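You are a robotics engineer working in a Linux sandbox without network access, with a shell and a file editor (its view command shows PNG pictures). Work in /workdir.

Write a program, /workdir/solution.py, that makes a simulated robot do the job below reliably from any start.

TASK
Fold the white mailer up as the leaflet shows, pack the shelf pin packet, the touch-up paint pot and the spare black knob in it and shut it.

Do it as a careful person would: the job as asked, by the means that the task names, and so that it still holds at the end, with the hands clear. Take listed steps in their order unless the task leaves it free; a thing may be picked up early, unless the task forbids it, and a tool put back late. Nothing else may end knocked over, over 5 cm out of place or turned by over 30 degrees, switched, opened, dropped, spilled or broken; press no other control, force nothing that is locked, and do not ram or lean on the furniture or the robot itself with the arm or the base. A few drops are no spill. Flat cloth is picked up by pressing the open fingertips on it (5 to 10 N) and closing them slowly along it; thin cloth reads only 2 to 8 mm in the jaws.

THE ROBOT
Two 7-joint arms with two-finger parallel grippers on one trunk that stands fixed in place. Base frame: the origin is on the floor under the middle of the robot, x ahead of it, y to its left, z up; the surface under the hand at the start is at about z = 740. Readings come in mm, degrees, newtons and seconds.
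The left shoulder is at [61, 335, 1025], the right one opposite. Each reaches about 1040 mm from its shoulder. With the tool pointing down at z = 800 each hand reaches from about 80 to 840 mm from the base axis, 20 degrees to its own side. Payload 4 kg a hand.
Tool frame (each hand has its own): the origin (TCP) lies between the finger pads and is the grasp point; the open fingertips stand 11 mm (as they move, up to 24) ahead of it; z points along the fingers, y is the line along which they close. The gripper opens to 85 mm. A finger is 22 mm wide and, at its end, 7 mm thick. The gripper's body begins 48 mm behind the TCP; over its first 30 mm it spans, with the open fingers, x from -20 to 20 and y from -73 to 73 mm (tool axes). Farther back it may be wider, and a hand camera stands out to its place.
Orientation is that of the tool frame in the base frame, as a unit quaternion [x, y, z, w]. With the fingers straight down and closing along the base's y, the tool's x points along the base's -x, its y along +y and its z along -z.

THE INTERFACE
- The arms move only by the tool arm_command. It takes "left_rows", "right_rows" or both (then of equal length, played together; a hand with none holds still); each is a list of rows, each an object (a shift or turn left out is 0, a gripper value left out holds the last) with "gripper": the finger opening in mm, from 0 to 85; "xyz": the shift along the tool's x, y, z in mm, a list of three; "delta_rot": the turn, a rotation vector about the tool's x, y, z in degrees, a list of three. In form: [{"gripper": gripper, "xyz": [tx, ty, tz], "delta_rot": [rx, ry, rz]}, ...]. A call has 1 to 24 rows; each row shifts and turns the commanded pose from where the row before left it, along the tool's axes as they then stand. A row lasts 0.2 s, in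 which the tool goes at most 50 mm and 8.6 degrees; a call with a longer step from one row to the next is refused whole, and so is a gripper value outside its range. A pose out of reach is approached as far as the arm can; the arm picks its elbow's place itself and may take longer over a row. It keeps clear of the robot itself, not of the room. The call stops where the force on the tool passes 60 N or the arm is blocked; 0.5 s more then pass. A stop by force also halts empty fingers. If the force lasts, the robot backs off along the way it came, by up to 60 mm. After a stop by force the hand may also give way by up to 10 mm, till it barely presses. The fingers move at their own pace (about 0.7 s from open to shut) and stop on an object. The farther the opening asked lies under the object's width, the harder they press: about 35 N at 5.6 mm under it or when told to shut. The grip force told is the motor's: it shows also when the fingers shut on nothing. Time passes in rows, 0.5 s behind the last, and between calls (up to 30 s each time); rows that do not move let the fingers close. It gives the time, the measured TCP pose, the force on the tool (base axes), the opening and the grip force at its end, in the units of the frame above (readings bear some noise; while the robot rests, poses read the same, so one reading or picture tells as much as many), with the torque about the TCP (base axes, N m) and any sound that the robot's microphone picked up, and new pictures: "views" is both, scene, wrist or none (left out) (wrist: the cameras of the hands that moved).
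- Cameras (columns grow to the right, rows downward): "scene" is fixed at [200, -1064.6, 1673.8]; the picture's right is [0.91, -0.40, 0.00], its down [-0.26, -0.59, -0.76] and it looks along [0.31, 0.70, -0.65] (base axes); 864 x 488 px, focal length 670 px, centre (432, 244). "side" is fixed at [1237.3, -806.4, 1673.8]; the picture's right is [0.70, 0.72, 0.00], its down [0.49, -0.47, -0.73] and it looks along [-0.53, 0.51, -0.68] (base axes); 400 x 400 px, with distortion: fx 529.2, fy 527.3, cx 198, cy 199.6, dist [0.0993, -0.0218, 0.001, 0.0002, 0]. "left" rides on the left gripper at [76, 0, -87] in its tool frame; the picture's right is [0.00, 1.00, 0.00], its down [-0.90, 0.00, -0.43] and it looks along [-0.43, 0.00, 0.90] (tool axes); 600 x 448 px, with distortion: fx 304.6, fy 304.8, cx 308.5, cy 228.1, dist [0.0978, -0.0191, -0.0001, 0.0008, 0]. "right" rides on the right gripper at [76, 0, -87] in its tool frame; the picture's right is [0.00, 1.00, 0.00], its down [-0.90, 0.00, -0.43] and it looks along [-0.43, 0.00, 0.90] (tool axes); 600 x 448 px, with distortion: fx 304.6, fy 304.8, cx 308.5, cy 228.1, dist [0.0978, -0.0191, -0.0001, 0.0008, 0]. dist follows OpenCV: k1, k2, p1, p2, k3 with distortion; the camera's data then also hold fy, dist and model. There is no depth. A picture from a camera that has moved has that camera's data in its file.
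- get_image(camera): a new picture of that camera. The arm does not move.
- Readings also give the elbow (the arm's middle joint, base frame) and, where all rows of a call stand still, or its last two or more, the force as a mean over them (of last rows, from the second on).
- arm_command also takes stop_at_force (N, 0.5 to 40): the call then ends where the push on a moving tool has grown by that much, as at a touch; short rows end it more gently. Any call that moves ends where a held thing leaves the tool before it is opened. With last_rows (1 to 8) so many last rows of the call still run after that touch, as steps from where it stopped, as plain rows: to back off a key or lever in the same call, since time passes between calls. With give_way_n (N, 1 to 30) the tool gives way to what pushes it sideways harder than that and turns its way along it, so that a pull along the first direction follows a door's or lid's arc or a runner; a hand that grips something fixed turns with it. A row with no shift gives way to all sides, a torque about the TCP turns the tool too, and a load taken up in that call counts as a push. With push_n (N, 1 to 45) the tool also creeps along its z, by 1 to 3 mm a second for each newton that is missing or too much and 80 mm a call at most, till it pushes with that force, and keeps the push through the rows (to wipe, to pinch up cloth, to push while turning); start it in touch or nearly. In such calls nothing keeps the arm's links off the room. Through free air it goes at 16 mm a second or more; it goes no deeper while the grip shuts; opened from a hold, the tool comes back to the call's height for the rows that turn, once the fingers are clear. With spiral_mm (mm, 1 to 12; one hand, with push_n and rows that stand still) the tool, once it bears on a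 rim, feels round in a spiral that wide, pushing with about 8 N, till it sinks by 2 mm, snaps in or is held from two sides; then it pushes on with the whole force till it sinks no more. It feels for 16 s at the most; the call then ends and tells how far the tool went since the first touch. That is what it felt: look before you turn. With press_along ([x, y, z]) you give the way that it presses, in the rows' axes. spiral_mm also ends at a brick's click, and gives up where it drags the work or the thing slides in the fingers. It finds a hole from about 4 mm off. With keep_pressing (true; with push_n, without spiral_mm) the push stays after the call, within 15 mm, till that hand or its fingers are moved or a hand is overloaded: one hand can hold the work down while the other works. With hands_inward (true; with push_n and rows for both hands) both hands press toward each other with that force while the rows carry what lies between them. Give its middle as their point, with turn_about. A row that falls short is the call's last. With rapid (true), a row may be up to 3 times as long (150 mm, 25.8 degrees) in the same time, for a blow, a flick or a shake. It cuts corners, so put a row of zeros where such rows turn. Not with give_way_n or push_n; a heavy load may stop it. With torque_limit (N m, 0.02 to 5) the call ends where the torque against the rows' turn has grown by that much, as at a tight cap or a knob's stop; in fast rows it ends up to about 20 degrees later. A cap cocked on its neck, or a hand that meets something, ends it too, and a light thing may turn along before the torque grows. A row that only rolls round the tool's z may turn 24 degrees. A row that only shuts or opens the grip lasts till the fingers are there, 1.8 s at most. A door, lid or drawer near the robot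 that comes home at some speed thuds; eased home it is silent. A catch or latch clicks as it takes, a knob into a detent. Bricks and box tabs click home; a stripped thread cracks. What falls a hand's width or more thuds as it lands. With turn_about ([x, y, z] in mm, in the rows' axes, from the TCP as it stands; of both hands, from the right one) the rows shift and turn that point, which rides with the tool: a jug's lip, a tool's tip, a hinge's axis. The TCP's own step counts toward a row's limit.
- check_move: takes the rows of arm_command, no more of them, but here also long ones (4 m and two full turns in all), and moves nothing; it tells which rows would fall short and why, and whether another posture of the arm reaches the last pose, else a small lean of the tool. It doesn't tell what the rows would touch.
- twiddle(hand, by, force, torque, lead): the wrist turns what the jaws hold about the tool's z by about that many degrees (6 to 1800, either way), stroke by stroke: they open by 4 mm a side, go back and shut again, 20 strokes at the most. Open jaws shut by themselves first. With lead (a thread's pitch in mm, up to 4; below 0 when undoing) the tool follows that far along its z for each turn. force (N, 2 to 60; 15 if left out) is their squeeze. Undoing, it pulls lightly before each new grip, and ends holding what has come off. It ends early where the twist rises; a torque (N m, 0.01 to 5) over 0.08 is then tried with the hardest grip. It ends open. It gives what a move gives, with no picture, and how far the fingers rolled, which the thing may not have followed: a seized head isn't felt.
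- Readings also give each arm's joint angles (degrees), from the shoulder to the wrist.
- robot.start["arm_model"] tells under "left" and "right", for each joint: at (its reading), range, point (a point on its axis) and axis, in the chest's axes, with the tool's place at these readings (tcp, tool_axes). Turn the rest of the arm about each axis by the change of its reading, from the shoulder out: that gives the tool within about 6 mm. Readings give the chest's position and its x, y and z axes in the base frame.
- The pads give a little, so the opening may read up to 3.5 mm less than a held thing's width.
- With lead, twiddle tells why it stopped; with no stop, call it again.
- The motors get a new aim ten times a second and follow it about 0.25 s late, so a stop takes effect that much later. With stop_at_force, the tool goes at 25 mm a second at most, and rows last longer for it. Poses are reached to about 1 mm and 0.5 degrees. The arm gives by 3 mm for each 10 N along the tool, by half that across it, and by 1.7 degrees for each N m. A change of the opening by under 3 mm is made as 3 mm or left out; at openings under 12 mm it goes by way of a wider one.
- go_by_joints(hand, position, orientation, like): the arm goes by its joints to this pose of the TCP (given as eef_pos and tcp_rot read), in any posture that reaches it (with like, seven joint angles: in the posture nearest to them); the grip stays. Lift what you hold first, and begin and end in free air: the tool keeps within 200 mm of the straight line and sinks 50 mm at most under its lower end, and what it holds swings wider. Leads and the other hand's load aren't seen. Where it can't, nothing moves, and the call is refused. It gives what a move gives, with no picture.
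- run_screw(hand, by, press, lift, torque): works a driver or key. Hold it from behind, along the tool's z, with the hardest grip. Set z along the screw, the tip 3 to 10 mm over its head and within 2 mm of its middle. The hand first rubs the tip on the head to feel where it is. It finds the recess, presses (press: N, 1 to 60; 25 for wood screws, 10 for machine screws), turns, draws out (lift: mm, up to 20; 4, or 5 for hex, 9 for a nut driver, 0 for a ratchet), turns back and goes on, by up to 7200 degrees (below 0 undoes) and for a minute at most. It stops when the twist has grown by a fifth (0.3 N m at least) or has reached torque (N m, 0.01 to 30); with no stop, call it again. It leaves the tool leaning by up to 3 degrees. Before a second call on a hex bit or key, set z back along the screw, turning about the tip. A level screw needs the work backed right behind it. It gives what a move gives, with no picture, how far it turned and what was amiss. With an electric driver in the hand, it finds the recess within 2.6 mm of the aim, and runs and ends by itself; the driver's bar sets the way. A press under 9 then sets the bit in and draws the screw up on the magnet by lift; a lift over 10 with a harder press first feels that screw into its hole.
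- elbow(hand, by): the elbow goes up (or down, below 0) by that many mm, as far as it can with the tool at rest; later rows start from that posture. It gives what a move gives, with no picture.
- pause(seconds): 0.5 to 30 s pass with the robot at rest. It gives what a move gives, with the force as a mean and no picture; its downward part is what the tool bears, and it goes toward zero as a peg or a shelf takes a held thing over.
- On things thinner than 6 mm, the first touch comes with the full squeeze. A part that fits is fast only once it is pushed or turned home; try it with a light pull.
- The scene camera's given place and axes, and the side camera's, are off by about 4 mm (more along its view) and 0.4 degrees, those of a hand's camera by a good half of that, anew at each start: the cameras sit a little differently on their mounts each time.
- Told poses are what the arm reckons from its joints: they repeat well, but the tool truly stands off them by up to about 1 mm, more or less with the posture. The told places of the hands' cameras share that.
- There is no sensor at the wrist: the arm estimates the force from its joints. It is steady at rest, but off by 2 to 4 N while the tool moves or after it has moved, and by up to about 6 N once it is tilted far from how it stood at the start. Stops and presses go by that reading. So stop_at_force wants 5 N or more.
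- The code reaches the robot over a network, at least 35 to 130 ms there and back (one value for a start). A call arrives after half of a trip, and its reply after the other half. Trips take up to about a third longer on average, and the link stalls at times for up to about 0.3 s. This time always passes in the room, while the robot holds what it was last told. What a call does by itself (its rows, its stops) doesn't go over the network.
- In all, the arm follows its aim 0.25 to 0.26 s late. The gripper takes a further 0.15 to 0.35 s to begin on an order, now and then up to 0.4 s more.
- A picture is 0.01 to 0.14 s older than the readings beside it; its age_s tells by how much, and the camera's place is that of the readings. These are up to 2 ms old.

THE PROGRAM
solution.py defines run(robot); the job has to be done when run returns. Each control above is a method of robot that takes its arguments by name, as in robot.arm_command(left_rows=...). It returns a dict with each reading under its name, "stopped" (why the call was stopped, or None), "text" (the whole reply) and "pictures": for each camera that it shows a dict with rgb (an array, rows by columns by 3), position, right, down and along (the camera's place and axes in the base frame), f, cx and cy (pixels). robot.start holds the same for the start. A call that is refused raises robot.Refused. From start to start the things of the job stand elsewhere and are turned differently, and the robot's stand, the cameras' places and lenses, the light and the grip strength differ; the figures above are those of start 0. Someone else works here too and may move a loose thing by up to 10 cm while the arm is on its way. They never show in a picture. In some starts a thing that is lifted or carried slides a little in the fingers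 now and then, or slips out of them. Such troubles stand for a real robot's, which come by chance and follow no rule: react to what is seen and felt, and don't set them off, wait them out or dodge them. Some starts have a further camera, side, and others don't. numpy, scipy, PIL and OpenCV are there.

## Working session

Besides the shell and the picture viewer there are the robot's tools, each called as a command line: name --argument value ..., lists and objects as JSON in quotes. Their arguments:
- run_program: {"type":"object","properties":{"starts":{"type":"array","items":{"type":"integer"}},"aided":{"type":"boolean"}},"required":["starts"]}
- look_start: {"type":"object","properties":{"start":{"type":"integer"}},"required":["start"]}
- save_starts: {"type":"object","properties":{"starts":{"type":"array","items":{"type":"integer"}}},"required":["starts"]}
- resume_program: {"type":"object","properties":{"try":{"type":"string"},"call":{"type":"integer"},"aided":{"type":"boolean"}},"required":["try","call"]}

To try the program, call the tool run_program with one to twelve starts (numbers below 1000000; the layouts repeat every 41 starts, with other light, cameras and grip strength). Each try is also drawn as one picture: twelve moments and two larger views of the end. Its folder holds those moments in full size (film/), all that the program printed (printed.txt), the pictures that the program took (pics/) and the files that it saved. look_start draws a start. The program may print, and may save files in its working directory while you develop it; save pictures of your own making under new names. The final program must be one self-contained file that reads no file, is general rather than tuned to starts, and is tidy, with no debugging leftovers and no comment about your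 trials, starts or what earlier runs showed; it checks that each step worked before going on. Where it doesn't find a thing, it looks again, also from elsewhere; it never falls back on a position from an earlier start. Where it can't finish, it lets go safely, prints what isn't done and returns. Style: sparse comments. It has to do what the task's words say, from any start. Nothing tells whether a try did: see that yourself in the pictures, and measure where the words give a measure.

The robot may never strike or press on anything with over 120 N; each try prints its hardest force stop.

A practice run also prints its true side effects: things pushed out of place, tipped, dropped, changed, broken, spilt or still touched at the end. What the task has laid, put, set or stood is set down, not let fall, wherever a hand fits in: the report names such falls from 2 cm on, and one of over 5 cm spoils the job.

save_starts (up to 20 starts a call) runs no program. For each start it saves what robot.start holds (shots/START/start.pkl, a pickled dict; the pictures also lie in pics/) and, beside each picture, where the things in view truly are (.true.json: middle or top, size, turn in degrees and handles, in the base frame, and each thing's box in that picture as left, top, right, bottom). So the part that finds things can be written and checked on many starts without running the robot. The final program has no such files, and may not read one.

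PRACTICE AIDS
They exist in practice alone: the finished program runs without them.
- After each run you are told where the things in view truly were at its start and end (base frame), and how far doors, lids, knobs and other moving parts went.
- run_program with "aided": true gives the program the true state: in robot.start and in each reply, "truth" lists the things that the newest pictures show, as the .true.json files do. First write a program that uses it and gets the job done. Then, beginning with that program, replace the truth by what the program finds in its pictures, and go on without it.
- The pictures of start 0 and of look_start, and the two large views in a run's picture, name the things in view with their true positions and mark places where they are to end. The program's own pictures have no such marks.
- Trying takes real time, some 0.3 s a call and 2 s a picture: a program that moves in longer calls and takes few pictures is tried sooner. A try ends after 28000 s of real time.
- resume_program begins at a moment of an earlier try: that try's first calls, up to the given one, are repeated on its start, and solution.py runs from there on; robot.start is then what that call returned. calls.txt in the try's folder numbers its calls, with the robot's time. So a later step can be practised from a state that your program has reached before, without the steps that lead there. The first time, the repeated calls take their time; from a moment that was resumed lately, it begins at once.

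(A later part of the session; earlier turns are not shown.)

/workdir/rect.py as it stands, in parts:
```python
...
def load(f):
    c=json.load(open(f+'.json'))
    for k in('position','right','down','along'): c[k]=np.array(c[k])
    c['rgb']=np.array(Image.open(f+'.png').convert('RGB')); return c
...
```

View /workdir/tmp/m.png

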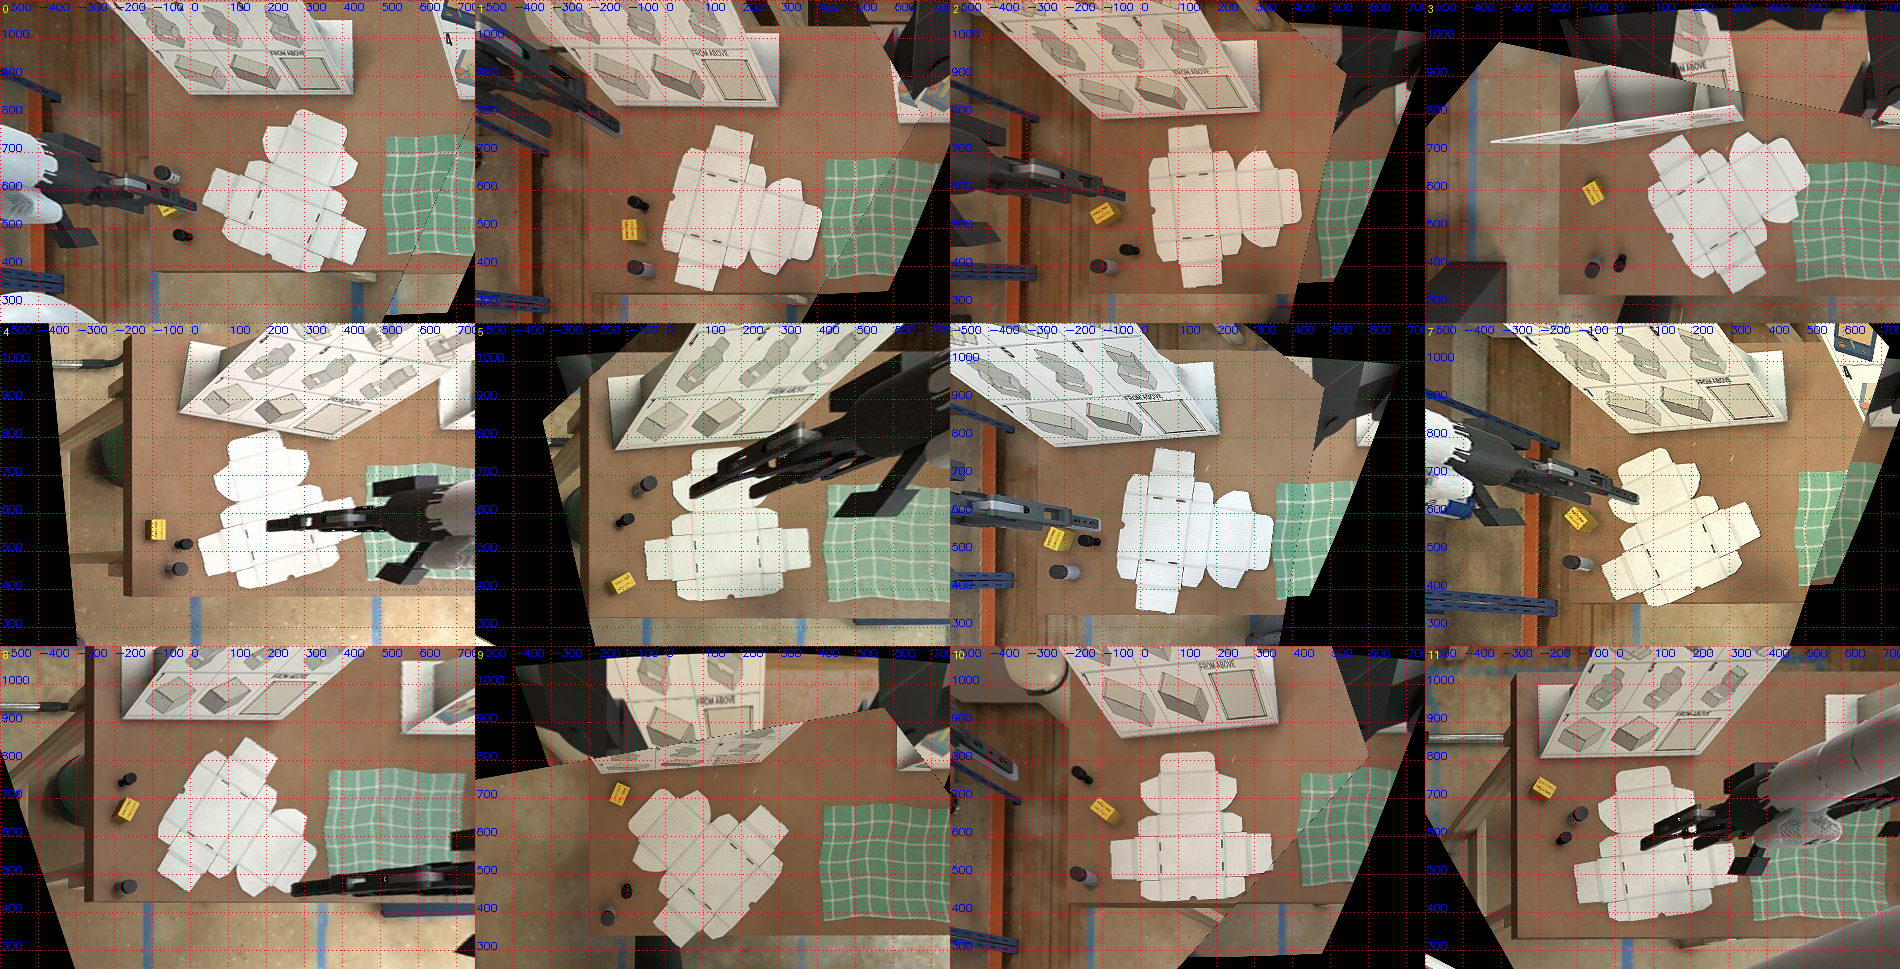

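```bash
cd /workdir; mkdir -p src; cat > src/a_geom.py <<'E'
import math

import cv2
import numpy as np
from scipy import ndimage, optimize
from scipy.spatial.transform import Rotation

HANDS = ('left', 'right')
UP = np.array([0.0, 0.0, 1.0])


class Failed(Exception):
    pass


def vec(*a):
    return np.array(a, float)


def sind(a):
    return np.sin(np.radians(a))


def cosd(a):
    return np.cos(np.radians(a))


def wrap(a):
    return (a + 180) % 360 - 180


def turn(axis, degrees):
    return Rotation.from_rotvec(np.radians(degrees) * np.asarray(axis, float)).as_matrix()


def heading(a):
    return vec(cosd(a), sind(a), 0)


def aim(camera, toward=0, lean=0):
    """Hand attitude: the bearing of its camera, and a lean of its body toward a bearing."""
    return vec(camera, -lean * sind(toward), lean * cosd(toward))


def matrix(att):
    upright = np.column_stack([heading(att[0]), heading(att[0] - 90), -UP])
    return turn([att[1], att[2], 0], 1) @ upright


def attitude(R):
    axis = np.cross(UP, -R[:, 2])
    size = np.linalg.norm(axis)
    tilt = axis / max(size, 1e-9) * math.degrees(math.atan2(size, -R[2, 2]))
    x = turn(tilt, -1) @ R[:, 0]
    return vec((math.degrees(math.atan2(x[1], x[0])) - 150) % 360 + 150, tilt[0], tilt[1])


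TCP = vec(0, 0, 0)
TIP = vec(0, 0, 24)


class Spot:
    """A point of the hand (tool frame) at a place, with an attitude and an opening."""

    def __init__(self, at, att, point=TIP, grip=None):
        self.at, self.att = np.asarray(at, float), np.asarray(att, float)
        self.point, self.grip = np.asarray(point, float), grip


class Frame:
    """An upright frame on the table."""

    def __init__(self, x, y, z, yaw):
        self.origin, self.yaw = vec(x, y, z), yaw
        self.axes = turn(UP, yaw)

    def out(self, p):
        return np.asarray(p, float) @ self.axes.T + self.origin

    def into(self, p):
        return (np.asarray(p, float) - self.origin) @ self.axes

    def spot(self, at, att, point=TIP, grip=None):
        tilt = self.axes[:2, :2] @ att[1:]
        return Spot(self.out(at), vec((att[0] + self.yaw - 150) % 360 + 150, *tilt), point, grip)
E
cat > src/b_arms.py <<'E'


class Arms:
    """Turns spots into rows and keeps track of what each hand was told."""

    def __init__(self, robot):
        self.robot, self.now = robot, robot.start
        self.pos, self.att = {}, {}
        for hand in HANDS:
            self.adopt(hand)

    def measured(self, hand):
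        return np.array(self.now[hand + '_eef_pos']), Rotation.from_quat(self.now[hand + '_tcp_rot']).as_matrix()

    def adopt(self, hand):
        self.pos[hand], R = self.measured(hand)
        self.att[hand] = attitude(R)

    def told(self, hand, point=TIP):
        return self.pos[hand] + matrix(self.att[hand]) @ point

    def where(self, hand, point=TIP):
        p, R = self.measured(hand)
        return p + R @ point

    def force(self, hand):
        return np.array(self.now[hand + '_force'])

    def width(self, hand):
        return self.now[hand + '_gripper_width']

    def shifted(self, hand, by, grip=None):
        return Spot(self.pos[hand] + by, self.att[hand], TCP, grip)

    def plan(self, hand, spots, step, swing):
        p, att = self.pos[hand], self.att[hand]
        R, plan = matrix(att), []
        for s in spots:
            a0, p0 = att, p + R @ s.point
            angle = abs(s.att[0] - a0[0]) + np.linalg.norm(s.att[1:] - a0[1:])
            way = np.linalg.norm(s.at - p0) + np.radians(angle) * np.linalg.norm(s.point)
            n = max(1, math.ceil(way / step - 1e-6), math.ceil(angle / swing - 1e-6))
            for t in np.arange(1, n + 1) / n:
                att = a0 + t * (s.att - a0)
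                Q = matrix(att)
                q = p0 + t * (s.at - p0) - Q @ s.point
                row = {'xyz': (R.T @ (q - p)).tolist(),
                       'delta_rot': np.degrees(Rotation.from_matrix(R.T @ Q).as_rotvec()).tolist()}
                if s.grip is not None:
                    row['gripper'] = float(s.grip)
                p, R = q, Q
                plan.append((row, p, att))
        return plan

    def move(self, ways, step=40, swing=8, **options):
        """ways: spots by hand. Returns False where the move was stopped or fell short."""
        plans = {h: self.plan(h, spots, step, swing) for h, spots in ways.items()}
        n = max(map(len, plans.values()))
        for plan in plans.values():
            plan += [({},) + plan[-1][1:]] * (n - len(plan))
        for i in range(0, n, 24):
            self.now = self.robot.arm_command(
                **{h + '_rows': [r[0] for r in plan[i:i + 24]] for h, plan in plans.items()}, **options)
            for h, plan in plans.items():
                self.pos[h], self.att[h] = plan[i:i + 24][-1][1:]
            if self.now['stopped'] or 'reach' in self.now['text']:
                for h in HANDS if self.now['stopped'] else plans:
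                    self.adopt(h)
                return False
        return True

    def wait(self, seconds):
        self.now = self.robot.pause(seconds=seconds)
E
cat > dev.py <<'E'
import glob
for f in sorted(glob.glob('/workdir/src/[a-z]_*.py')): exec(compile(open(f).read(),f,'exec'),globals())
np.set_printoptions(suppress=True,linewidth=200,precision=1)
_log=[]
def print(*a):
    if not _log: _log.append(open('log.txt','w'))
    _log[0].write(' '.join(str(x) for x in a)+'\n'); _log[0].flush()
SKIP=('time:','left_','right_','chest ','left joints','right joints','stops so far','truth')
class Spy:
    def __init__(s,r): s._r=r; s.start=r.start; s.Refused=r.Refused; s.n=0
    def __getattr__(s,k):
        f=getattr(s._r,k)
        def g(*a,**kw):
            r=f(*a,**kw); s.n+=1
            if k not in('get_image','check_move'):
                ex=[l[:130] for l in r['text'].split('\n') if l and not l.startswith(SKIP)]
                if ex and not (kw.get('stop_at_force') and r['stopped']): print('   note #%d'%s.n,ex)
            return r
        return g
SHORT={'right':'R','left':'L','front':'f','back':'b','ear':'e','outer':'o','inner':'i','wall':'w','top':'t','lid':'lid','wing':'wing','tuck':'tuck','flap':''}
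def truth(robot,cams=('scene','side'),tag='',quiet=False):
    T={}
    for c in cams:
        try: r=robot.get_image(camera=c)
        except robot.Refused: continue
        t=r.get('truth'); t=t['things'] if isinstance(t,dict) else t
        for x in t or []: T[x['name']]=x
    m=T.get('white mailer',{})
    if not quiet: print('#%d'%robot.n,tag,'box',m.get('centre'),m.get('yaw'),m.get('tilt') or '',' '.join(f"{''.join(SHORT[w] for w in n.split()[2:])}={t['now']:.0f}" for n,t in sorted(T.items()) if 'now' in t and abs(t['now'])>1.5))
    return T
def true_box(robot,**kw):
    m=truth(robot,**kw)['white mailer']
    return Frame(m['centre'][0],m['centre'][1],740,m['yaw'])
def show(A,B,tag='',point=TIP,j=False):
    print('   ',tag,*[f"{h[0]} {B.into(A.where(h,point))} F{A.force(h)@B.axes} w{A.width(h):.0f}"+(f" j{np.round(A.now[h+'_joint angles']).astype(int)}" if j else '') for h in HANDS])
E
cat > solution.py <<'E'
import sys; sys.path.insert(0,'/workdir')
from dev import *
from dev import print
def low(att):
    R=matrix(att); return 11*abs(R[2,0])+7.5*abs(R[2,1])
def run(robot):
    robot=Spy(robot); A=Arms(robot); B=true_box(robot)
    S=B.spot
    def hold(h,x,y,att,deep=8):
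        z=3+low(att)
        A.move({h:[S([x,y,z+40],att,grip=0)]}); A.move({h:[S([x,y,z+4],att),S([x,y,z-deep],att)]},step=6)
    def up(h,d=50): A.move({h:[A.shifted(h,[0,0,15])]},step=5); A.move({h:[A.shifted(h,[0,0,d])]})
    P=vec(11,0,24); V=aim(90); X=30
    A.move({'left':[S([X,-135,150],V,P,0)],'right':[S([X,170,150],aim(90),grip=0)]})
    hold('right',X,170,aim(90))
    A.move({'left':[S([X,-125,10],V,P)]}); A.move({'left':[S([X,-125,-1.2],V,P)]},step=4)
    show(A,B,'down',P,1)
    A.move({'left':[S([X,-109,-1.2],V,P)]},step=4); show(A,B,'in',P)
    A.move({'left':[S([X,-108,12],V,P),S([X,-107,25],V,P)]},step=4); show(A,B,'up',P); truth(robot,('scene',))
    T=aim(90,270,45)
    A.move({'left':[S([X,-108,25],T,P)]},step=4,swing=5); show(A,B,'tilt',P,1); truth(robot,('scene',))
    A.move({'left':[S([X,-101,18],T,P)]},step=4); show(A,B,'under',P)
    up('right'); truth(robot,('scene',))
    hold('right',-30,8,aim(90,90,25),10); show(A,B,'held',P,1); truth(robot,('scene',))
    def arc(a,r=49): return S([X,-56.5-r*cosd(a)-1.5*sind(a),1.5+r*sind(a)-1.5*cosd(a)],aim(90,270,np.interp(a,[100,140],[45,33])),P)
    A.move({'left':[arc(a) for a in range(25,91,8)]},step=10); show(A,B,'90',P); truth(robot,('scene',))
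    A.move({'left':[arc(a) for a in range(97,147,8)]},step=10); A.wait(8); show(A,B,'145',P,1); truth(robot)
    A.move({'left':[arc(a) for a in range(137,55,-10)]},step=12); up('left'); up('right'); truth(robot)
E
cat > P <<'E'
#!/usr/bin/env python
import sys,glob,os
sys.path.insert(0,'/workdir')
from PIL import Image,ImageDraw
# P [-r n] [-c cols] [-s scale] pattern|indices
a=sys.argv[1:]; r=1; cols=3; sc=0.6; crop=None
while a and a[0].startswith('-') and a[0][1].isalpha():
    if a[0]=='-r': r=int(a[1])
    if a[0]=='-c': cols=int(a[1])
    if a[0]=='-s': sc=float(a[1])
    if a[0]=='-b': crop=tuple(map(int,a[1].split(',')))
    a=a[2:]
d=sorted(glob.glob('/workdir/runs/*'))[-r]
fs=[]
for p in a: fs+=sorted(glob.glob(f'{d}/pics/{p}.png'))
ims=[Image.open(f).convert('RGB') for f in fs]
if crop: ims=[i.crop(crop) for i in ims]
ims=[i.resize((int(i.width*sc),int(i.height*sc)),Image.LANCZOS) for i in ims]
w=max(i.width for i in ims);h=max(i.height for i in ims)
M=Image.new('RGB',(w*min(cols,len(ims)),h*((len(ims)+cols-1)//cols)))
for k,(i,f) in enumerate(zip(ims,fs)):
    ImageDraw.Draw(i).text((2,2),os.path.basename(f)[:-4],fill=(255,0,0)); M.paste(i,(k%cols*w,k//cols*h))
M.save('/workdir/tmp/m.png'); print(d,len(ims),M.size)
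E
chmod +x P; python -c "
from dev import *
import builtins
a=aim(270,30,40); builtins.print(a,attitude(matrix(a)),matrix(aim(180)))"
```

```text
[270.  -20.   34.6] [270.  -20.   34.6] [[-1.  0.  0.]
 [ 0.  1.  0.]
 [ 0.  0. -1.]]
```

run_program --starts '[2]' --aided true

```text
start 2: the program ran to its end; ended at 40 s after 32 calls; force stops 0; side effects: none; picture: runs/018_start2/film.png
truly, at the start (base frame, mm): white mailer middle [562.0, -134.0, 741.0], turned -174.0 degrees; shelf pin packet middle [538.0, 90.0, 750.0], turned -59.0 degrees; white mailer inside top [562.0, -138.0, 743.0], turned -174.0 degrees; touch-up paint pot middle [400.0, 88.0, 755.0], turned 150.0 degrees; spare black knob middle [443.0, 25.0, 752.0], turned -95.0 degrees; white mailer right back ear middle [462.0, -230.0, 741.0], turned to 0.0 degrees (shut 90.0, open 0.0); white mailer back wall middle [571.0, -220.0, 741.0], turned to -0.0 degrees (shut 90.0, open 0.0); white mailer right lid wing middle [483.0, -315.0, 741.0], turned to 0.0 degrees (shut 90.0, open 0.0); white mailer right outer wall middle [445.0, -147.0, 741.0], turned to -0.0 degrees (shut 90.0, open 0.0); white mailer right wall top middle [412.0, -150.0, 741.0], turned to 0.0 degrees (shut 90.0, open 0.0); white mailer lid middle [581.0, -303.0, 741.0], turned to -0.0 degrees (shut 90.0, open 0.0); white mailer right inner wall middle [380.0, -154.0, 741.0], turned to 0.0 degrees (shut 90.0, open 0.0); white mailer right front ear middle [444.0, -62.0, 741.0], turned to -0.0 degrees (shut 90.0, open 0.0); white mailer tuck flap middle [589.0, -384.0, 741.0], turned to -0.0 degrees (shut 90.0, open 0.0); white mailer left back ear middle [680.0, -206.0, 741.0], turned to 0.0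 degrees (shut 90.0, open 0.0); white mailer front wall middle [553.0, -49.0, 741.0], turned to 0.0 degrees (shut 90.0, open 0.0)
truly, at the end (base frame, mm): white mailer middle [563.0, -140.0, 742.0], turned -173.0 degrees; shelf pin packet middle [538.0, 90.0, 750.0], turned -59.0 degrees; white mailer inside top [563.0, -144.0, 743.0], turned -173.0 degrees; touch-up paint pot middle [400.0, 88.0, 755.0], turned 150.0 degrees; spare black knob middle [443.0, 25.0, 752.0], turned -95.0 degrees; white mailer front wall middle [553.0, -55.0, 742.0], turned to -0.0 degrees (shut 90.0, open 0.0); white mailer right front ear middle [444.0, -69.0, 742.0], turned to 0.0 degrees (shut 90.0, open 0.0); white mailer left front ear middle [662.0, -43.0, 742.0], turned to 0.0 degrees (shut 90.0, open 0.0); white mailer right outer wall middle [445.0, -154.0, 742.0], turned to 0.0 degrees (shut 90.0, open 0.0); white mailer right wall top middle [413.0, -158.0, 742.0], turned to -0.0 degrees (shut 90.0, open 0.0); white mailer left outer wall middle [680.0, -126.0, 742.0], turned to 0.0 degrees (shut 90.0, open 0.0); white mailer right inner wall middle [381.0, -161.0, 742.0], turned to -0.0 degrees (shut 90.0, open 0.0); white mailer back wall middle [573.0, -226.0, 741.0], turned to 0.0 degrees (shut 90.0, open 0.0); white mailer right lid wing middle [484.0, -322.0, 742.0], turned to 0.0 degrees (shut 90.0, open 0.0); white mailer right back ear middle [463.0, -237.0, 742.0], turned to 0.0 degrees (shut 90.0, open 0.0); white mailer lid middle [582.0, -309.0, 742.0], turned to 0.0 degrees (shut 90.0, open 0.0)
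truly, parts that move: white mailer right back ear turns from 90 (shut) to 0 (open) degrees: 0 at the start, 0 to 0 on the way, 0 at the end; white mailer back wall turns from 90 (shut) to 0 (open) degrees: -0 at the start, -0 to -0 on the way, 0 at the end; white mailer right lid wing turns from 90 (shut) to 0 (open) degrees: 0 at the start, 0 to 0 on the way, 0 at the end; white mailer right outer wall turns from 90 (shut) to 0 (open) degrees: -0 at the start, -0 to -0 on the way, 0 at the end; white mailer right wall top turns from 90 (shut) to 0 (open) degrees: 0 at the start, 0 to 0 on the way, -0 at the end; white mailer lid turns from 90 (shut) to 0 (open) degrees: -0 at the start, -0 to -0 on the way, 0 at the end; white mailer right inner wall turns from 90 (shut) to 0 (open) degrees: 0 at the start, 0 to 0 on the way, -0 at the end; white mailer right front ear turns from 90 (shut) to 0 (open) degrees: -0 at the start, -0 to -0 on the way, 0 at the end
```

```bash
cd /workdir; ./L; ./P -c 3 -s 0.7 '*scene'
```

```text
#2  box [562.0, -134.0, 741.0] -174.0  
   note #3 ['right hand out of reach, approached as far as the arm can: row 9 (row 9: joint 6, 7 at its end (1 is at the shoulder); short by 7.']
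   note #4 ['right hand out of reach, approached as far as the arm can: row 1 (row 1: joint 6, 7 at its end (1 is at the shoulder); short by 27']
   note #5 ['right hand out of reach, approached as far as the arm can: row 2 (row 2: joint 6, 7 at its end (1 is at the shoulder); short by 6.']
    down l [  29.3 -124.2    0.1] F[ 1.1 -0.9  3.4] w0 j[ 29  53 -12  80  13  49  39] r [ 55.3 148.7 176.5] F[-0.8  0.3 -0.6] w0 j[ -27   81 -118   90   80  118  175]
    in l [  29.5 -109.1   -0. ] F[ 0.6 -2.   3.9] w0 r [ 55.3 148.6 176.5] F[-0.8  0.3 -0.6] w0
    up l [  29.2 -106.9   25.6] F[ 1.4  1.3 -0.2] w0 r [ 55.2 148.8 176.5] F[-0.7  0.3 -0.6] w0
#10  box [563.0, -140.0, 742.0] -173.0  
    tilt l [  29.3 -108.2   24.7] F[-1.1  1.2 -0.1] w0 j[-16  67 -51 104   8   8  71] r [ 55.2 148.7 176.4] F[-0.7 -0.  -0.9] w0 j[ -27   81 -118   90   80  118  175]
#12  box [563.0, -140.0, 742.0] -173.0  
    under l [  29.4 -101.4   18.3] F[-0.3  0.5 -1. ] w0 r [ 55.2 148.8 176.5] F[-0.6 -0.  -0.8] w0
   note #15 ['right hand out of reach, approached as far as the arm can: row 1 (row 1: joint 6, 7 at its end (1 is at the shoulder); short by 17']
#16  box [563.0, -140.0, 742.0] -173.0  
   note #17 ['right hand out of reach, approached as far as the arm can: row 1 (row 1: joint 6, 7 at its end (1 is at the shoulder); short by 22']
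   note #18 ['right hand out of reach, approached as far as the arm can: row 2 (row 2: joint 6, 7 at its end (1 is at the shoulder); short by 5.']
    held l [  29.5 -101.5   18.4] F[-0.6  0.6 -0.5] w0 j[-15  67 -50 104   8   8  71] r [ 56.3 140.3 190.8] F[-0.7 -0.   0. ] w0 j[ -27   79 -119   89   79  117  175]
#19  box [563.0, -140.0, 742.0] -173.0  
    90 l [ 29.1 -58.9  50.5] F[ 0.6  0.8 -1.4] w0 r [ 56.2 140.3 190.9] F[-0.7 -0.   0.1] w0
#21  box [563.0, -140.0, 742.0] -173.0  
    145 l [ 29.3 -17.6  31.7] F[-0.3 -0.6 -0.2] w0 j[ 10  57 -35  90   3  19  55] r [ 56.2 140.3 190.9] F[-0.8 -0.   0.1] w0 j[ -27   79 -119   89   79  117  175]
#25  box [563.0, -140.0, 742.0] -173.0  
   note #30 ['right hand out of reach, approached as far as the arm can: row 1 (row 1: joint 6, 7 at its end (1 is at the shoulder); short by 25']
#32  box [563.0, -140.0, 742.0] -173.0  
/workdir/runs/018_start2 9 (1812, 1023)
```

```bash
cd /workdir; python -c "
import pickle,numpy as np
for s in range(31):
    d=pickle.load(open(f'shots/{s}/start.pkl','rb'))
    f=lambda k:np.round(d[k]).astype(int).tolist()
    print(s,f('left_eef_pos'),f('left_joint angles'),f('right_eef_pos'),f('right_joint angles'),f('right_elbow'),f('chest position'))
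"; grep -h -i "reach" runs/018_start2/*.txt | head -3 | cut -c1-600
```

```text
0 [447, 110, 1050] [8, 22, -32, 82, 12, 79, 140] [421, -344, 1080] [117, -38, 77, 94, 37, 94, 140] [184, -549, 1362] [0, 0, 1025]
1 [437, 142, 1046] [-3, 21, -42, 86, 14, 78, 140] [474, -266, 1064] [-36, 33, -77, 84, 32, 88, 140] [235, -471, 1381] [0, 0, 1025]
2 [437, 144, 1061] [-3, 20, -42, 85, 14, 80, 141] [493, -229, 1012] [-25, 33, -63, 86, 30, 79, 140] [260, -432, 1381] [0, 0, 1025]
3 [447, 110, 1044] [2, 24, -42, 82, 16, 79, 136] [485, -397, 1038] [28, 22, 54, 88, -18, 78, -152] [209, -259, 1412] [0, 0, 1025]
4 [534, 100, 1023] [9, 35, -32, 68, 18, 82, 141] [470, -342, 1051] [-48, 34, -79, 87, 33, 86, 149] [204, -508, 1378] [0, 0, 1025]
5 [507, 195, 988] [-10, 30, -43, 85, 21, 73, 145] [502, -208, 1002] [-16, 31, -51, 85, 24, 75, 143] [262, -395, 1388] [0, 0, 1025]
6 [496, 299, 985] [-39, 41, -76, 91, 41, 80, 138] [511, -184, 987] [-11, 33, -48, 84, 25, 74, 141] [280, -380, 1380] [0, 0, 1025]
7 [519, 159, 983] [-5, 34, -42, 81, 23, 74, 141] [540, -320, 975] [-32, 40, -60, 84, 35, 77, 150] [278, -479, 1353] [0, 0, 1025]
8 [410, 210, 1081] [-36, 27, -84, 90, 27, 88, 131] [500, -213, 1061] [-17, 28, -52, 78, 22, 84, 146] [244, -394, 1398] [0, 0, 1025]
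9 [502, 208, 1038] [-10, 26, -40, 81, 17, 79, 150] [411, -208, 1080] [-32, 20, -72, 90, 20, 84, 140] [174, -414, 1421] [0, 0, 1025]
10 [502, 209, 1023] [-8, 26, -36, 83, 15, 76, 151] [435, -150, 1075] [-5, 19, -44, 83, 14, 83, 141] [195, -350, 1423] [0, 0, 1025]
11 [425, 174, 1066] [-6, 16, -38, 88, 10, 80, 147] [516, -171, 989] [-8, 33, -45, 82, 24, 75, 141] [283, -367, 1380] [0, 0, 1025]
12 [499, 216, 1013] [-25, 38, -70, 85, 36, 82, 134] [498, -218, 1022] [-21, 32, -59, 84, 28, 80, 141] [261, -417, 1384] [0, 0, 1025]
13 [526, 137, 1003] [6, 32, -29, 76, 15, 76, 146] [537, -324, 974] [-34, 39, -61, 85, 35, 76, 150] [273, -482, 1354] [0, 0, 1025]
14 [514, 176, 984] [-4, 31, -38, 83, 19, 72, 145] [547, -341, 987] [30, 33, 52, 84, -26, 76, -156] [267, -221, 1375] [0, 0, 1025]
15 [484, 247, 1049] [-15, 21, -37, 84, 13, 79, 157] [511, -182, 997] [-10, 33, -48, 82, 24, 76, 141] [278, -378, 1382] [0, 0, 1025]
16 [490, 237, 1043] [-29, 34, -71, 83, 32, 85, 138] [516, -171, 1011] [-6, 31, -42, 79, 20, 77, 144] [272, -358, 1387] [0, 0, 1025]
17 [546, 308, 996] [-29, 37, -56, 80, 31, 79, 152] [521, -153, 972] [-2, 34, -39, 82, 22, 72, 141] [291, -346, 1376] [0, 0, 1025]
18 [517, 167, 1039] [-6, 31, -44, 75, 21, 82, 143] [488, -241, 1000] [-25, 31, -58, 90, 27, 75, 143] [246, -426, 1390] [0, 0, 1025]
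19 [516, 172, 1009] [2, 28, -27, 80, 13, 75, 150] [450, -305, 1034] [-47, 39, -89, 93, 39, 87, 136] [228, -527, 1357] [0, 0, 1025]
20 [528, 262, 1030] [-19, 30, -46, 79, 21, 80, 154] [496, -224, 1006] [-21, 31, -56, 87, 26, 76, 143] [256, -414, 1388] [0, 0, 1025]
21 [440, 135, 1048] [2, 20, -36, 85, 12, 78, 141] [478, -258, 1074] [-33, 32, -74, 81, 30, 89, 142] [234, -457, 1386] [0, 0, 1025]
22 [520, 159, 997] [-4, 33, -41, 79, 22, 76, 142] [521, -415, 1014] [25, 31, 58, 84, -26, 79, -146] [262, -246, 1384] [0, 0, 1025]
23 [446, 113, 1056] [2, 24, -42, 81, 16, 81, 136] [518, -326, 980] [-34, 35, -58, 88, 30, 74, 153] [251, -469, 1373] [0, 0, 1025]
24 [517, 167, 1012] [-1, 29, -33, 79, 16, 76, 147] [510, -187, 994] [-11, 32, -48, 83, 24, 75, 142] [276, -381, 1382] [0, 0, 1025]
25 [498, 217, 1039] [-12, 25, -41, 82, 17, 79, 151] [480, -255, 1076] [-32, 31, -72, 81, 30, 89, 142] [235, -452, 1388] [0, 0, 1025]
26 [544, 304, 996] [-27, 36, -53, 81, 28, 78, 153] [520, -160, 977] [-5, 34, -43, 82, 24, 73, 140] [291, -358, 1375] [0, 0, 1025]
27 [492, 232, 1053] [-16, 24, -45, 82, 17, 81, 152] [484, -249, 1067] [-31, 32, -72, 81, 31, 88, 141] [243, -452, 1384] [0, 0, 1025]
28 [529, 126, 990] [4, 34, -34, 76, 19, 76, 142] [514, -395, 975] [34, 38, 72, 91, -37, 78, -137] [285, -190, 1352] [0, 0, 1025]
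29 [472, 270, 1061] [-34, 27, -66, 85, 25, 84, 148] [453, -82, 1046] [21, 23, -17, 79, 7, 79, 142] [213, -277, 1413] [0, 0, 1025]
30 [478, 257, 997] [-28, 29, -57, 92, 25, 73, 146] [495, -224, 1018] [-23, 32, -61, 85, 28, 79, 141] [259, -425, 1383] [0, 0, 1025]
   note #3 ['right hand out of reach, approached as far as the arm can: row 9 (row 9: joint 6, 7 at its end (1 is at the shoulder); short by 7.']
   note #4 ['right hand out of reach, approached as far as the arm can: row 1 (row 1: joint 6, 7 at its end (1 is at the shoulder); short by 27']
   note #5 ['right hand out of reach, approached as far as the arm can: row 2 (row 2: joint 6, 7 at its end (1 is at the shoulder); short by 6.']
```

View /workdir/runs/018_start2/pics/001_scene.png

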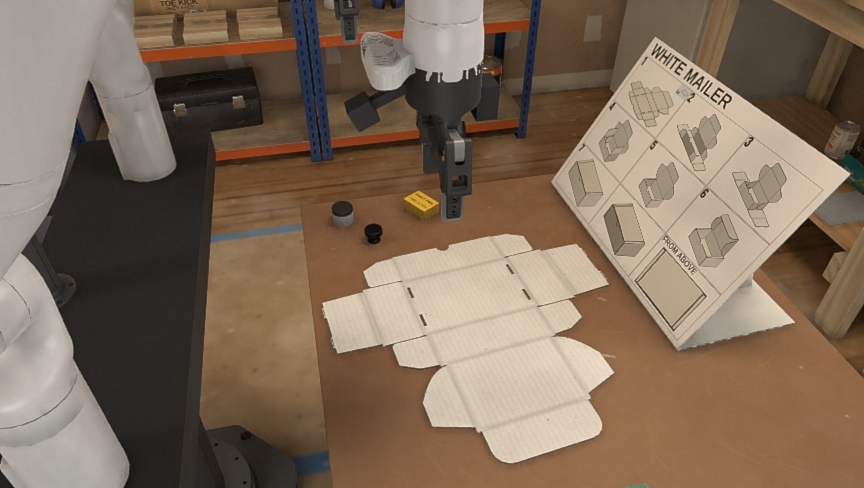

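```bash
cd /workdir; python - <<'E'
import re
s=open('src/a_geom.py').read()
s=s.replace("return vec((math.degrees(math.atan2(x[1], x[0])) - 150) % 360 + 150, tilt[0], tilt[1])","return vec(math.degrees(math.atan2(x[1], x[0])), tilt[0], tilt[1])")
s=s.replace("vec((att[0] + self.yaw - 150) % 360 + 150, *tilt)","vec(att[0] + self.yaw, *tilt)")
open('src/a_geom.py','w').write(s)
s=open('src/b_arms.py').read()
s=s.replace('''class Arms:''','''SIDE = {'left': 1, 'right': -1}


def unwound(hand, att):
    """The same attitude with its roll inside the range of that wrist."""
    least = 135 * SIDE[hand]
    return vec((att[0] - least) % 360 + least, att[1], att[2])


class Arms:''')
s=s.replace("self.att[hand] = attitude(R)","self.att[hand] = unwound(hand, attitude(R))")
s=s.replace('''            a0, p0 = att, p + R @ s.point
            angle = abs(s.att[0] - a0[0]) + np.linalg.norm(s.att[1:] - a0[1:])''','''            a0, a1, p0 = att, unwound(hand, s.att), p + R @ s.point
            angle = abs(a1[0] - a0[0]) + np.linalg.norm(a1[1:] - a0[1:])''')
s=s.replace("att = a0 + t * (s.att - a0)","att = a0 + t * (a1 - a0)")
open('src/b_arms.py','w').write(s)
E
./L >/dev/null; cat > kin.py <<'E'
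import pickle,numpy as np
from scipy.spatial.transform import Rotation as Ro
M=pickle.load(open('/workdir/shots/5/start.pkl','rb'))['arm_model']
def fk(h,q):
    m=M[h]; R=np.eye(3); t=np.zeros(3); P=[];Ax=[]
    for p,a,q0,qi in zip(m['point'],m['axis'],m['at'],q):
        p=np.array(p);a=np.array(a); P.append(R@p+t); Ax.append(R@a)
        r=Ro.from_rotvec(a*np.radians(qi-q0)).as_matrix(); t=t+R@(p-r@p); R=R@r
    c=np.array([0,0,1024.7])
    return R@m['tcp']+t+c,R@np.array(m['tool_axes']).T,np.array(P)+c,np.array(Ax)
def ik(h,q,p,R,like=None,n=200):
    q=np.array(q,float)
    for i in range(n):
        p0,R0,P,Ax=fk(h,q)
        e=np.r_[(p-p0)/300,Ro.from_matrix(R@R0.T).as_rotvec()]
        J=np.vstack([np.cross(Ax,p0-P).T/300,Ax.T])
        Ji=J.T@np.linalg.inv(J@J.T+1e-4*np.eye(6))
        d=Ji@e
        if like is not None: d+=0.1*(np.eye(7)-Ji@J)@(np.radians(like-q)*[1,1,1,1,1,1,0])
        q+=np.degrees(np.clip(d,-.2,.2))
    return q,np.linalg.norm(e)
if __name__=='__main__':
    from dev import matrix,aim
    np.set_printoptions(precision=0,suppress=True)
    for h,y in(('left',230),('right',-230),('right',-330)):
        q,e=ik(h,M[h]['at'],np.array([440,y,1080.]),matrix(aim(180)),like=np.array([-15,20,-45,85,15,80,140]))
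        print(h,q,e,fk(h,q)[2][3])
E
python kin.py
```

```text
left [-19.  16. -45.  86.  11.  82. 154.] 2.14239172846008e-06 [ 163.  373. 1430.]
right [-19.  16. -45.  86.  11.  82. 154.] 2.1362654702629636e-06 [ 163. -373. 1430.]
right [-30.  13. -37.  89.   8.  81. 172.] 5.999314189304768e-06 [ 133. -380. 1436.]
```

run_program --starts '[2]' --aided true

```text
start 2: the program ran to its end; ended at 49 s after 33 calls; force stops 0; side effects: none; picture: runs/019_start2/film.png
truly, at the start (base frame, mm): white mailer middle [562.0, -134.0, 741.0], turned -174.0 degrees; shelf pin packet middle [538.0, 90.0, 750.0], turned -59.0 degrees; white mailer inside top [562.0, -138.0, 743.0], turned -174.0 degrees; touch-up paint pot middle [400.0, 88.0, 755.0], turned 150.0 degrees; spare black knob middle [443.0, 25.0, 752.0], turned -95.0 degrees; white mailer right back ear middle [462.0, -230.0, 741.0], turned to 0.0 degrees (shut 90.0, open 0.0); white mailer back wall middle [571.0, -220.0, 741.0], turned to -0.0 degrees (shut 90.0, open 0.0); white mailer right lid wing middle [483.0, -315.0, 741.0], turned to 0.0 degrees (shut 90.0, open 0.0); white mailer right outer wall middle [445.0, -147.0, 741.0], turned to -0.0 degrees (shut 90.0, open 0.0); white mailer right wall top middle [412.0, -150.0, 741.0], turned to 0.0 degrees (shut 90.0, open 0.0); white mailer lid middle [581.0, -303.0, 741.0], turned to -0.0 degrees (shut 90.0, open 0.0); white mailer right inner wall middle [380.0, -154.0, 741.0], turned to 0.0 degrees (shut 90.0, open 0.0); white mailer right front ear middle [444.0, -62.0, 741.0], turned to -0.0 degrees (shut 90.0, open 0.0); white mailer tuck flap middle [589.0, -384.0, 741.0], turned to -0.0 degrees (shut 90.0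, open 0.0); white mailer left back ear middle [680.0, -206.0, 741.0], turned to 0.0 degrees (shut 90.0, open 0.0); white mailer front wall middle [553.0, -49.0, 741.0], turned to 0.0 degrees (shut 90.0, open 0.0)
truly, at the end (base frame, mm): white mailer middle [564.0, -146.0, 742.0], turned -173.0 degrees; shelf pin packet middle [538.0, 90.0, 750.0], turned -59.0 degrees; white mailer inside top [564.0, -150.0, 743.0], turned -173.0 degrees; touch-up paint pot middle [400.0, 88.0, 755.0], turned 150.0 degrees; spare black knob middle [443.0, 25.0, 752.0], turned -95.0 degrees; white mailer back wall middle [574.0, -231.0, 741.0], turned to 0.0 degrees (shut 90.0, open 0.0); white mailer left outer wall middle [681.0, -132.0, 742.0], turned to 0.1 degrees (shut 90.0, open 0.0); white mailer front wall middle [554.0, -61.0, 742.0], turned to 1.1 degrees (shut 90.0, open 0.0); white mailer left back ear middle [683.0, -217.0, 742.0], turned to 0.0 degrees (shut 90.0, open 0.0); white mailer right front ear middle [445.0, -75.0, 742.0], turned to 0.0 degrees (shut 90.0, open 0.0); white mailer left front ear middle [663.0, -49.0, 742.0], turned to -0.0 degrees (shut 90.0, open 0.0); white mailer left wall top middle [714.0, -128.0, 742.0], turned to 0.0 degrees (shut 90.0, open 0.0); white mailer right outer wall middle [447.0, -160.0, 742.0], turned to 0.0 degrees (shut 90.0, open 0.0); white mailer left inner wall middle [746.0, -124.0, 742.0], turned to 0.0 degrees (shut 90.0, open 0.0); white mailer right back ear middle [465.0, -243.0, 742.0], turned to 0.2 degrees (shut 90.0, open 0.0); white mailer lid middle [584.0, -315.0, 742.0], turned to 0.0 degrees (shut 90.0, open 0.0)
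truly, parts that move: white mailer right back ear turns from 90 (shut) to 0 (open) degrees: 0 at the start, 0 to 0.2 on the way, 0.2 at the end; white mailer back wall turns from 90 (shut) to 0 (open) degrees: -0 at the start, -0.1 to 3.7 on the way, 0 at the end; white mailer right lid wing turns from 90 (shut) to 0 (open) degrees: 0 at the start, 0 to 0.4 on the way, 0.4 at the end; white mailer right outer wall turns from 90 (shut) to 0 (open) degrees: -0 at the start, -0 to -0 on the way, 0 at the end; white mailer right wall top turns from 90 (shut) to 0 (open) degrees: 0 at the start, 0 to 0 on the way, -0 at the end; white mailer lid turns from 90 (shut) to 0 (open) degrees: -0 at the start, -0 to 3.2 on the way, 0 at the end; white mailer right inner wall turns from 90 (shut) to 0 (open) degrees: 0 at the start, 0 to 0 on the way, 0 at the end; white mailer right front ear turns from 90 (shut) to 0 (open) degrees: -0 at the start, -0 to -0 on the way, 0 at the end
```

```bash
cd /workdir; ./L; ./P -c 3 -s 1 -b 250,50,750,480 '*scene'
```

```text
#2  box [562.0, -134.0, 741.0] -174.0  
    down l [  30.  -125.3   -0. ] F[0.4 0.3 2.4] w0 j[ 29  53 -13  79  14  49  38] r [ 29.5 180.8   2.2] F[ 3.7 -0.5 15.7] w0 j[  6  45   5  97  -6  38 -81]
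    in l [  29.1 -114.7   -0. ] F[ 0.9 -9.6  5.5] w0 r [ 29.  181.4   2.2] F[ 2.8  0.3 14.8] w0
    up l [  29.3 -112.5   23.2] F[ 0.6 -6.7  0. ] w0 r [ 28.6 182.1   2.1] F[ 2.8  1.  15.2] w0
#11  box [563.0, -136.0, 751.0] -174.0 7 bw=3 lid=3
    tilt l [  29.1 -111.5   24.8] F[ 0.1 -4.2 -0.2] w0 j[-16  66 -51 104   9   9  70] r [ 28.1 182.7   2.2] F[ 2.   2.2 14.7] w0 j[  6  45   5  97  -6  38 -81]
#13  box [563.0, -136.0, 751.0] -174.0 7 bw=4 lid=3
    under l [  28.2 -108.5   17.6] F[  1.5 -12.2  -0.1] w0 r [ 27.5 185.4   2.1] F[ 1.2  5.7 13. ] w0
#17  box [563.0, -146.0, 742.0] -173.0  
    held l [  29.8 -101.    18.8] F[-0.9  1.2 -1.7] w0 j[-15  67 -50 104   9   8  70] r [-30.   17.2   2.1] F[ 5.4  2.4 14.5] w0 j[ -1  54 -11  84 -24  46 -72]
#20  box [563.0, -146.0, 741.0] -173.0  
    90 l [ 30.1 -59.2  50.6] F[-0.3  1.4 -0.9] w0 r [-30.1  17.2   2.1] F[ 5.1  2.2 14.1] w0
#22  box [563.0, -146.0, 741.0] -173.0  
    145 l [ 30.2 -17.7  31.7] F[-0.1  0.5 -0.7] w0 j[ 10  57 -35  90   4  19  55] r [-30.3  17.1   2.1] F[ 4.7  2.  14.1] w0 j[ -1  54 -11  84 -24  46 -72]
#26  box [564.0, -146.0, 741.0] -173.0  
#33  box [564.0, -146.0, 742.0] -173.0  
/workdir/runs/019_start2 9 (1500, 1290)
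```

```bash
cd /workdir; cat >> dev.py <<'E'
_move=Arms.move
def _m(self,ways,*a,**k):
    r=_move(self,ways,*a,**k)
    for h in ways:
        e=self.where(h)-self.told(h)
        if np.linalg.norm(e)>2.5 and np.linalg.norm(self.force(h))<4: print('   lag #%d'%self.robot.n,h,e,np.round(self.now[h+'_joint angles']).astype(int))
    return r
Arms.move=_m
def low(att):
    R=matrix(att); return 11*abs(R[2,0])+7.5*abs(R[2,1])
E
cat > solution.py <<'E'
import sys; sys.path.insert(0,'/workdir')
from dev import *
from dev import print
def run(robot):
    robot=Spy(robot); A=Arms(robot); B=true_box(robot)
    S=B.spot
    def hold(h,x,y,att,deep=8):
        z=3+low(att)
        A.move({h:[S([x,y,z+40],att,grip=0)]}); show(A,B,'above'); A.move({h:[S([x,y,z+4],att),S([x,y,z-deep],att)]},step=6)
    def up(h,d=50): A.move({h:[A.shifted(h,[0,0,15])]},step=5); A.move({h:[A.shifted(h,[0,0,d])]})
    X=30
    PA=vec(11,23.75,21.5); PB=vec(11,-23.75,21.5)
    def att(yaw,roll,tilt): return attitude(turn([1,0,0],tilt)@turn([0,1,0],roll)@matrix(aim(90+yaw)))
    # tool y is +X for camera toward +Y
    V=att(5,0,0)
    A.move({'left':[S([X,-135,150],V,PA,40)],'right':[S([X,170,150],aim(90),grip=0)]})
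    show(A,B,'start',j=1)
    hold('right',X,170,aim(90))
    A.move({'left':[S([X,-125,10],V,PA)]}); A.move({'left':[S([X,-125,-1.5],V,PA)]},step=4)
    show(A,B,'down',PA,1)
    A.move({'left':[S([X,-109,-1.5],V,PA)]},step=4); show(A,B,'in',PA)
    A.move({'left':[S([X,-108,15],V,PA),S([X,-107,32],V,PA)]},step=4); show(A,B,'up',PA); truth(robot,('scene',))
    A.move({'left':[S([X,-107,32],att(5,-12,0),PA),S([X,-108,32],att(5,-12,45),PA)]},step=4,swing=5); show(A,B,'tilt',PA); show(A,B,'B',PB); truth(robot,('scene',))
    A.move({'left':[S([X,-110,32],att(-8,-12,45),PA)]},step=4,swing=5); show(A,B,'yaw',PB); truth(robot,('scene',))
    A.move({'left':[S([X-47.5,-101,18],att(-8,0,45),PB),S([X-47.5,-101,18],att(0,0,45),PB)]},step=4,swing=4); show(A,B,'under',PB); truth(robot,('scene',))
    P=vec(11,0,24); T=aim(90,270,45)
    A.move({'left':[S([X-23.75,-101,18],T,P,0)]*4+[S([X,-101,18],T,P,0)]},step=6); show(A,B,'shut',P)
    up('right'); truth(robot,('scene',))
    hold('right',-30,8,aim(90,90,25),10); show(A,B,'held',P,1); truth(robot,('scene',))
    def arc(a,r=49): return S([X,-56.5-r*cosd(a)-1.5*sind(a),1.5+r*sind(a)-1.5*cosd(a)],aim(90,270,np.interp(a,[100,140],[45,33])),P)
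    A.move({'left':[arc(a) for a in range(25,91,8)]},step=10); show(A,B,'90',P); truth(robot,('scene',))
    A.move({'left':[arc(a) for a in range(97,147,8)]},step=10); A.wait(8); show(A,B,'145',P,1); truth(robot)
    A.move({'left':[arc(a) for a in range(137,55,-10)]},step=12); up('left'); up('right'); truth(robot)
E
python -c "
from dev import *
import builtins
for a in ((5,0,0),(5,-12,0),(5,-12,45),(-8,-12,45)):
  R=turn([1,0,0],a[2])@turn([0,1,0],a[1])@matrix(aim(90+a[0])); builtins.print(a,R@vec(0,-47.5,0),-R[:,2])"
```

```text
(5, 0, 0) [-47.3  -4.1   0. ] [-0. -0.  1.]
(5, -12, 0) [-46.3  -4.1  -9.8] [-0.2 -0.   1. ]
(5, -12, 45) [-46.3   4.   -9.9] [-0.2 -0.7  0.7]
(-8, -12, 45) [-46.   11.6  -2.2] [-0.2 -0.7  0.7]
```

run_program --starts '[2]' --aided true

```text
start 2: the program ran to its end; ended at 56 s after 37 calls; force stops 0; side effects: none; picture: runs/020_start2/film.png
truly, at the start (base frame, mm): white mailer middle [562.0, -134.0, 741.0], turned -174.0 degrees; shelf pin packet middle [538.0, 90.0, 750.0], turned -59.0 degrees; white mailer inside top [562.0, -138.0, 743.0], turned -174.0 degrees; touch-up paint pot middle [400.0, 88.0, 755.0], turned 150.0 degrees; spare black knob middle [443.0, 25.0, 752.0], turned -95.0 degrees; white mailer right back ear middle [462.0, -230.0, 741.0], turned to 0.0 degrees (shut 90.0, open 0.0); white mailer back wall middle [571.0, -220.0, 741.0], turned to -0.0 degrees (shut 90.0, open 0.0); white mailer right lid wing middle [483.0, -315.0, 741.0], turned to 0.0 degrees (shut 90.0, open 0.0); white mailer right outer wall middle [445.0, -147.0, 741.0], turned to -0.0 degrees (shut 90.0, open 0.0); white mailer right wall top middle [412.0, -150.0, 741.0], turned to 0.0 degrees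 (shut 90.0, open 0.0); white mailer lid middle [581.0, -303.0, 741.0], turned to -0.0 degrees (shut 90.0, open 0.0); white mailer right inner wall middle [380.0, -154.0, 741.0], turned to 0.0 degrees (shut 90.0, open 0.0); white mailer right front ear middle [444.0, -62.0, 741.0], turned to -0.0 degrees (shut 90.0, open 0.0); white mailer tuck flap middle [589.0, -384.0, 741.0], turned to -0.0 degrees (shut 90.0, open 0.0); white mailer left back ear middle [680.0, -206.0, 741.0], turned to 0.0 degrees (shut 90.0, open 0.0); white mailer front wall middle [553.0, -49.0, 741.0], turned to 0.0 degrees (shut 90.0, open 0.0)
truly, at the end (base frame, mm): white mailer middle [565.0, -138.0, 742.0], turned -174.0 degrees; shelf pin packet middle [538.0, 90.0, 750.0], turned -59.0 degrees; white mailer inside top [566.0, -142.0, 743.0], turned -174.0 degrees; touch-up paint pot middle [400.0, 88.0, 755.0], turned 150.0 degrees; spare black knob middle [443.0, 25.0, 752.0], turned -95.0 degrees; white mailer front wall middle [559.0, -77.0, 770.0], turned to 80.8 degrees (shut 90.0, open 0.0); white mailer back wall middle [574.0, -224.0, 741.0], turned to 0.0 degrees (shut 90.0, open 0.0); white mailer left outer wall middle [683.0, -125.0, 742.0], turned to 0.1 degrees (shut 90.0, open 0.0); white mailer left front ear middle [668.0, -65.0, 769.0], turned to -1.0 degrees (shut 90.0, open 0.0); white mailer right front ear middle [449.0, -88.0, 769.0], turned to -1.0 degrees (shut 90.0, open 0.0); white mailer left back ear middle [683.0, -210.0, 742.0], turned to 0.0 degrees (shut 90.0, open 0.0); white mailer left wall top middle [715.0, -122.0, 742.0], turned to -0.0 degrees (shut 90.0, open 0.0); white mailer right outer wall middle [448.0, -150.0, 742.0], turned to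 0.0 degrees (shut 90.0, open 0.0); white mailer right back ear middle [465.0, -234.0, 742.0], turned to 0.1 degrees (shut 90.0, open 0.0); white mailer left inner wall middle [747.0, -119.0, 742.0], turned to -0.0 degrees (shut 90.0, open 0.0); white mailer lid middle [583.0, -307.0, 742.0], turned to 0.4 degrees (shut 90.0, open 0.0)
truly, parts that move: white mailer right back ear turns from 90 (shut) to 0 (open) degrees: 0 at the start, 0 to 0.1 on the way, 0.1 at the end; white mailer back wall turns from 90 (shut) to 0 (open) degrees: -0 at the start, -0 to 4.8 on the way, 0 at the end; white mailer right lid wing turns from 90 (shut) to 0 (open) degrees: 0 at the start, 0 to 0.3 on the way, 0.3 at the end; white mailer right outer wall turns from 90 (shut) to 0 (open) degrees: -0 at the start, -0 to 0.2 on the way, 0 at the end; white mailer right wall top turns from 90 (shut) to 0 (open) degrees: 0 at the start, 0 to 0 on the way, -0 at the end; white mailer lid turns from 90 (shut) to 0 (open) degrees: -0 at the start, -0 to 6.5 on the way, 0.4 at the end; white mailer right inner wall turns from 90 (shut) to 0 (open) degrees: 0 at the start, 0 to 0 on the way, 0 at the end; white mailer right front ear turns from 90 (shut) to 0 (open) degrees: -0 at the start, -4.4 to -0 on the way, -1 at the end
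```

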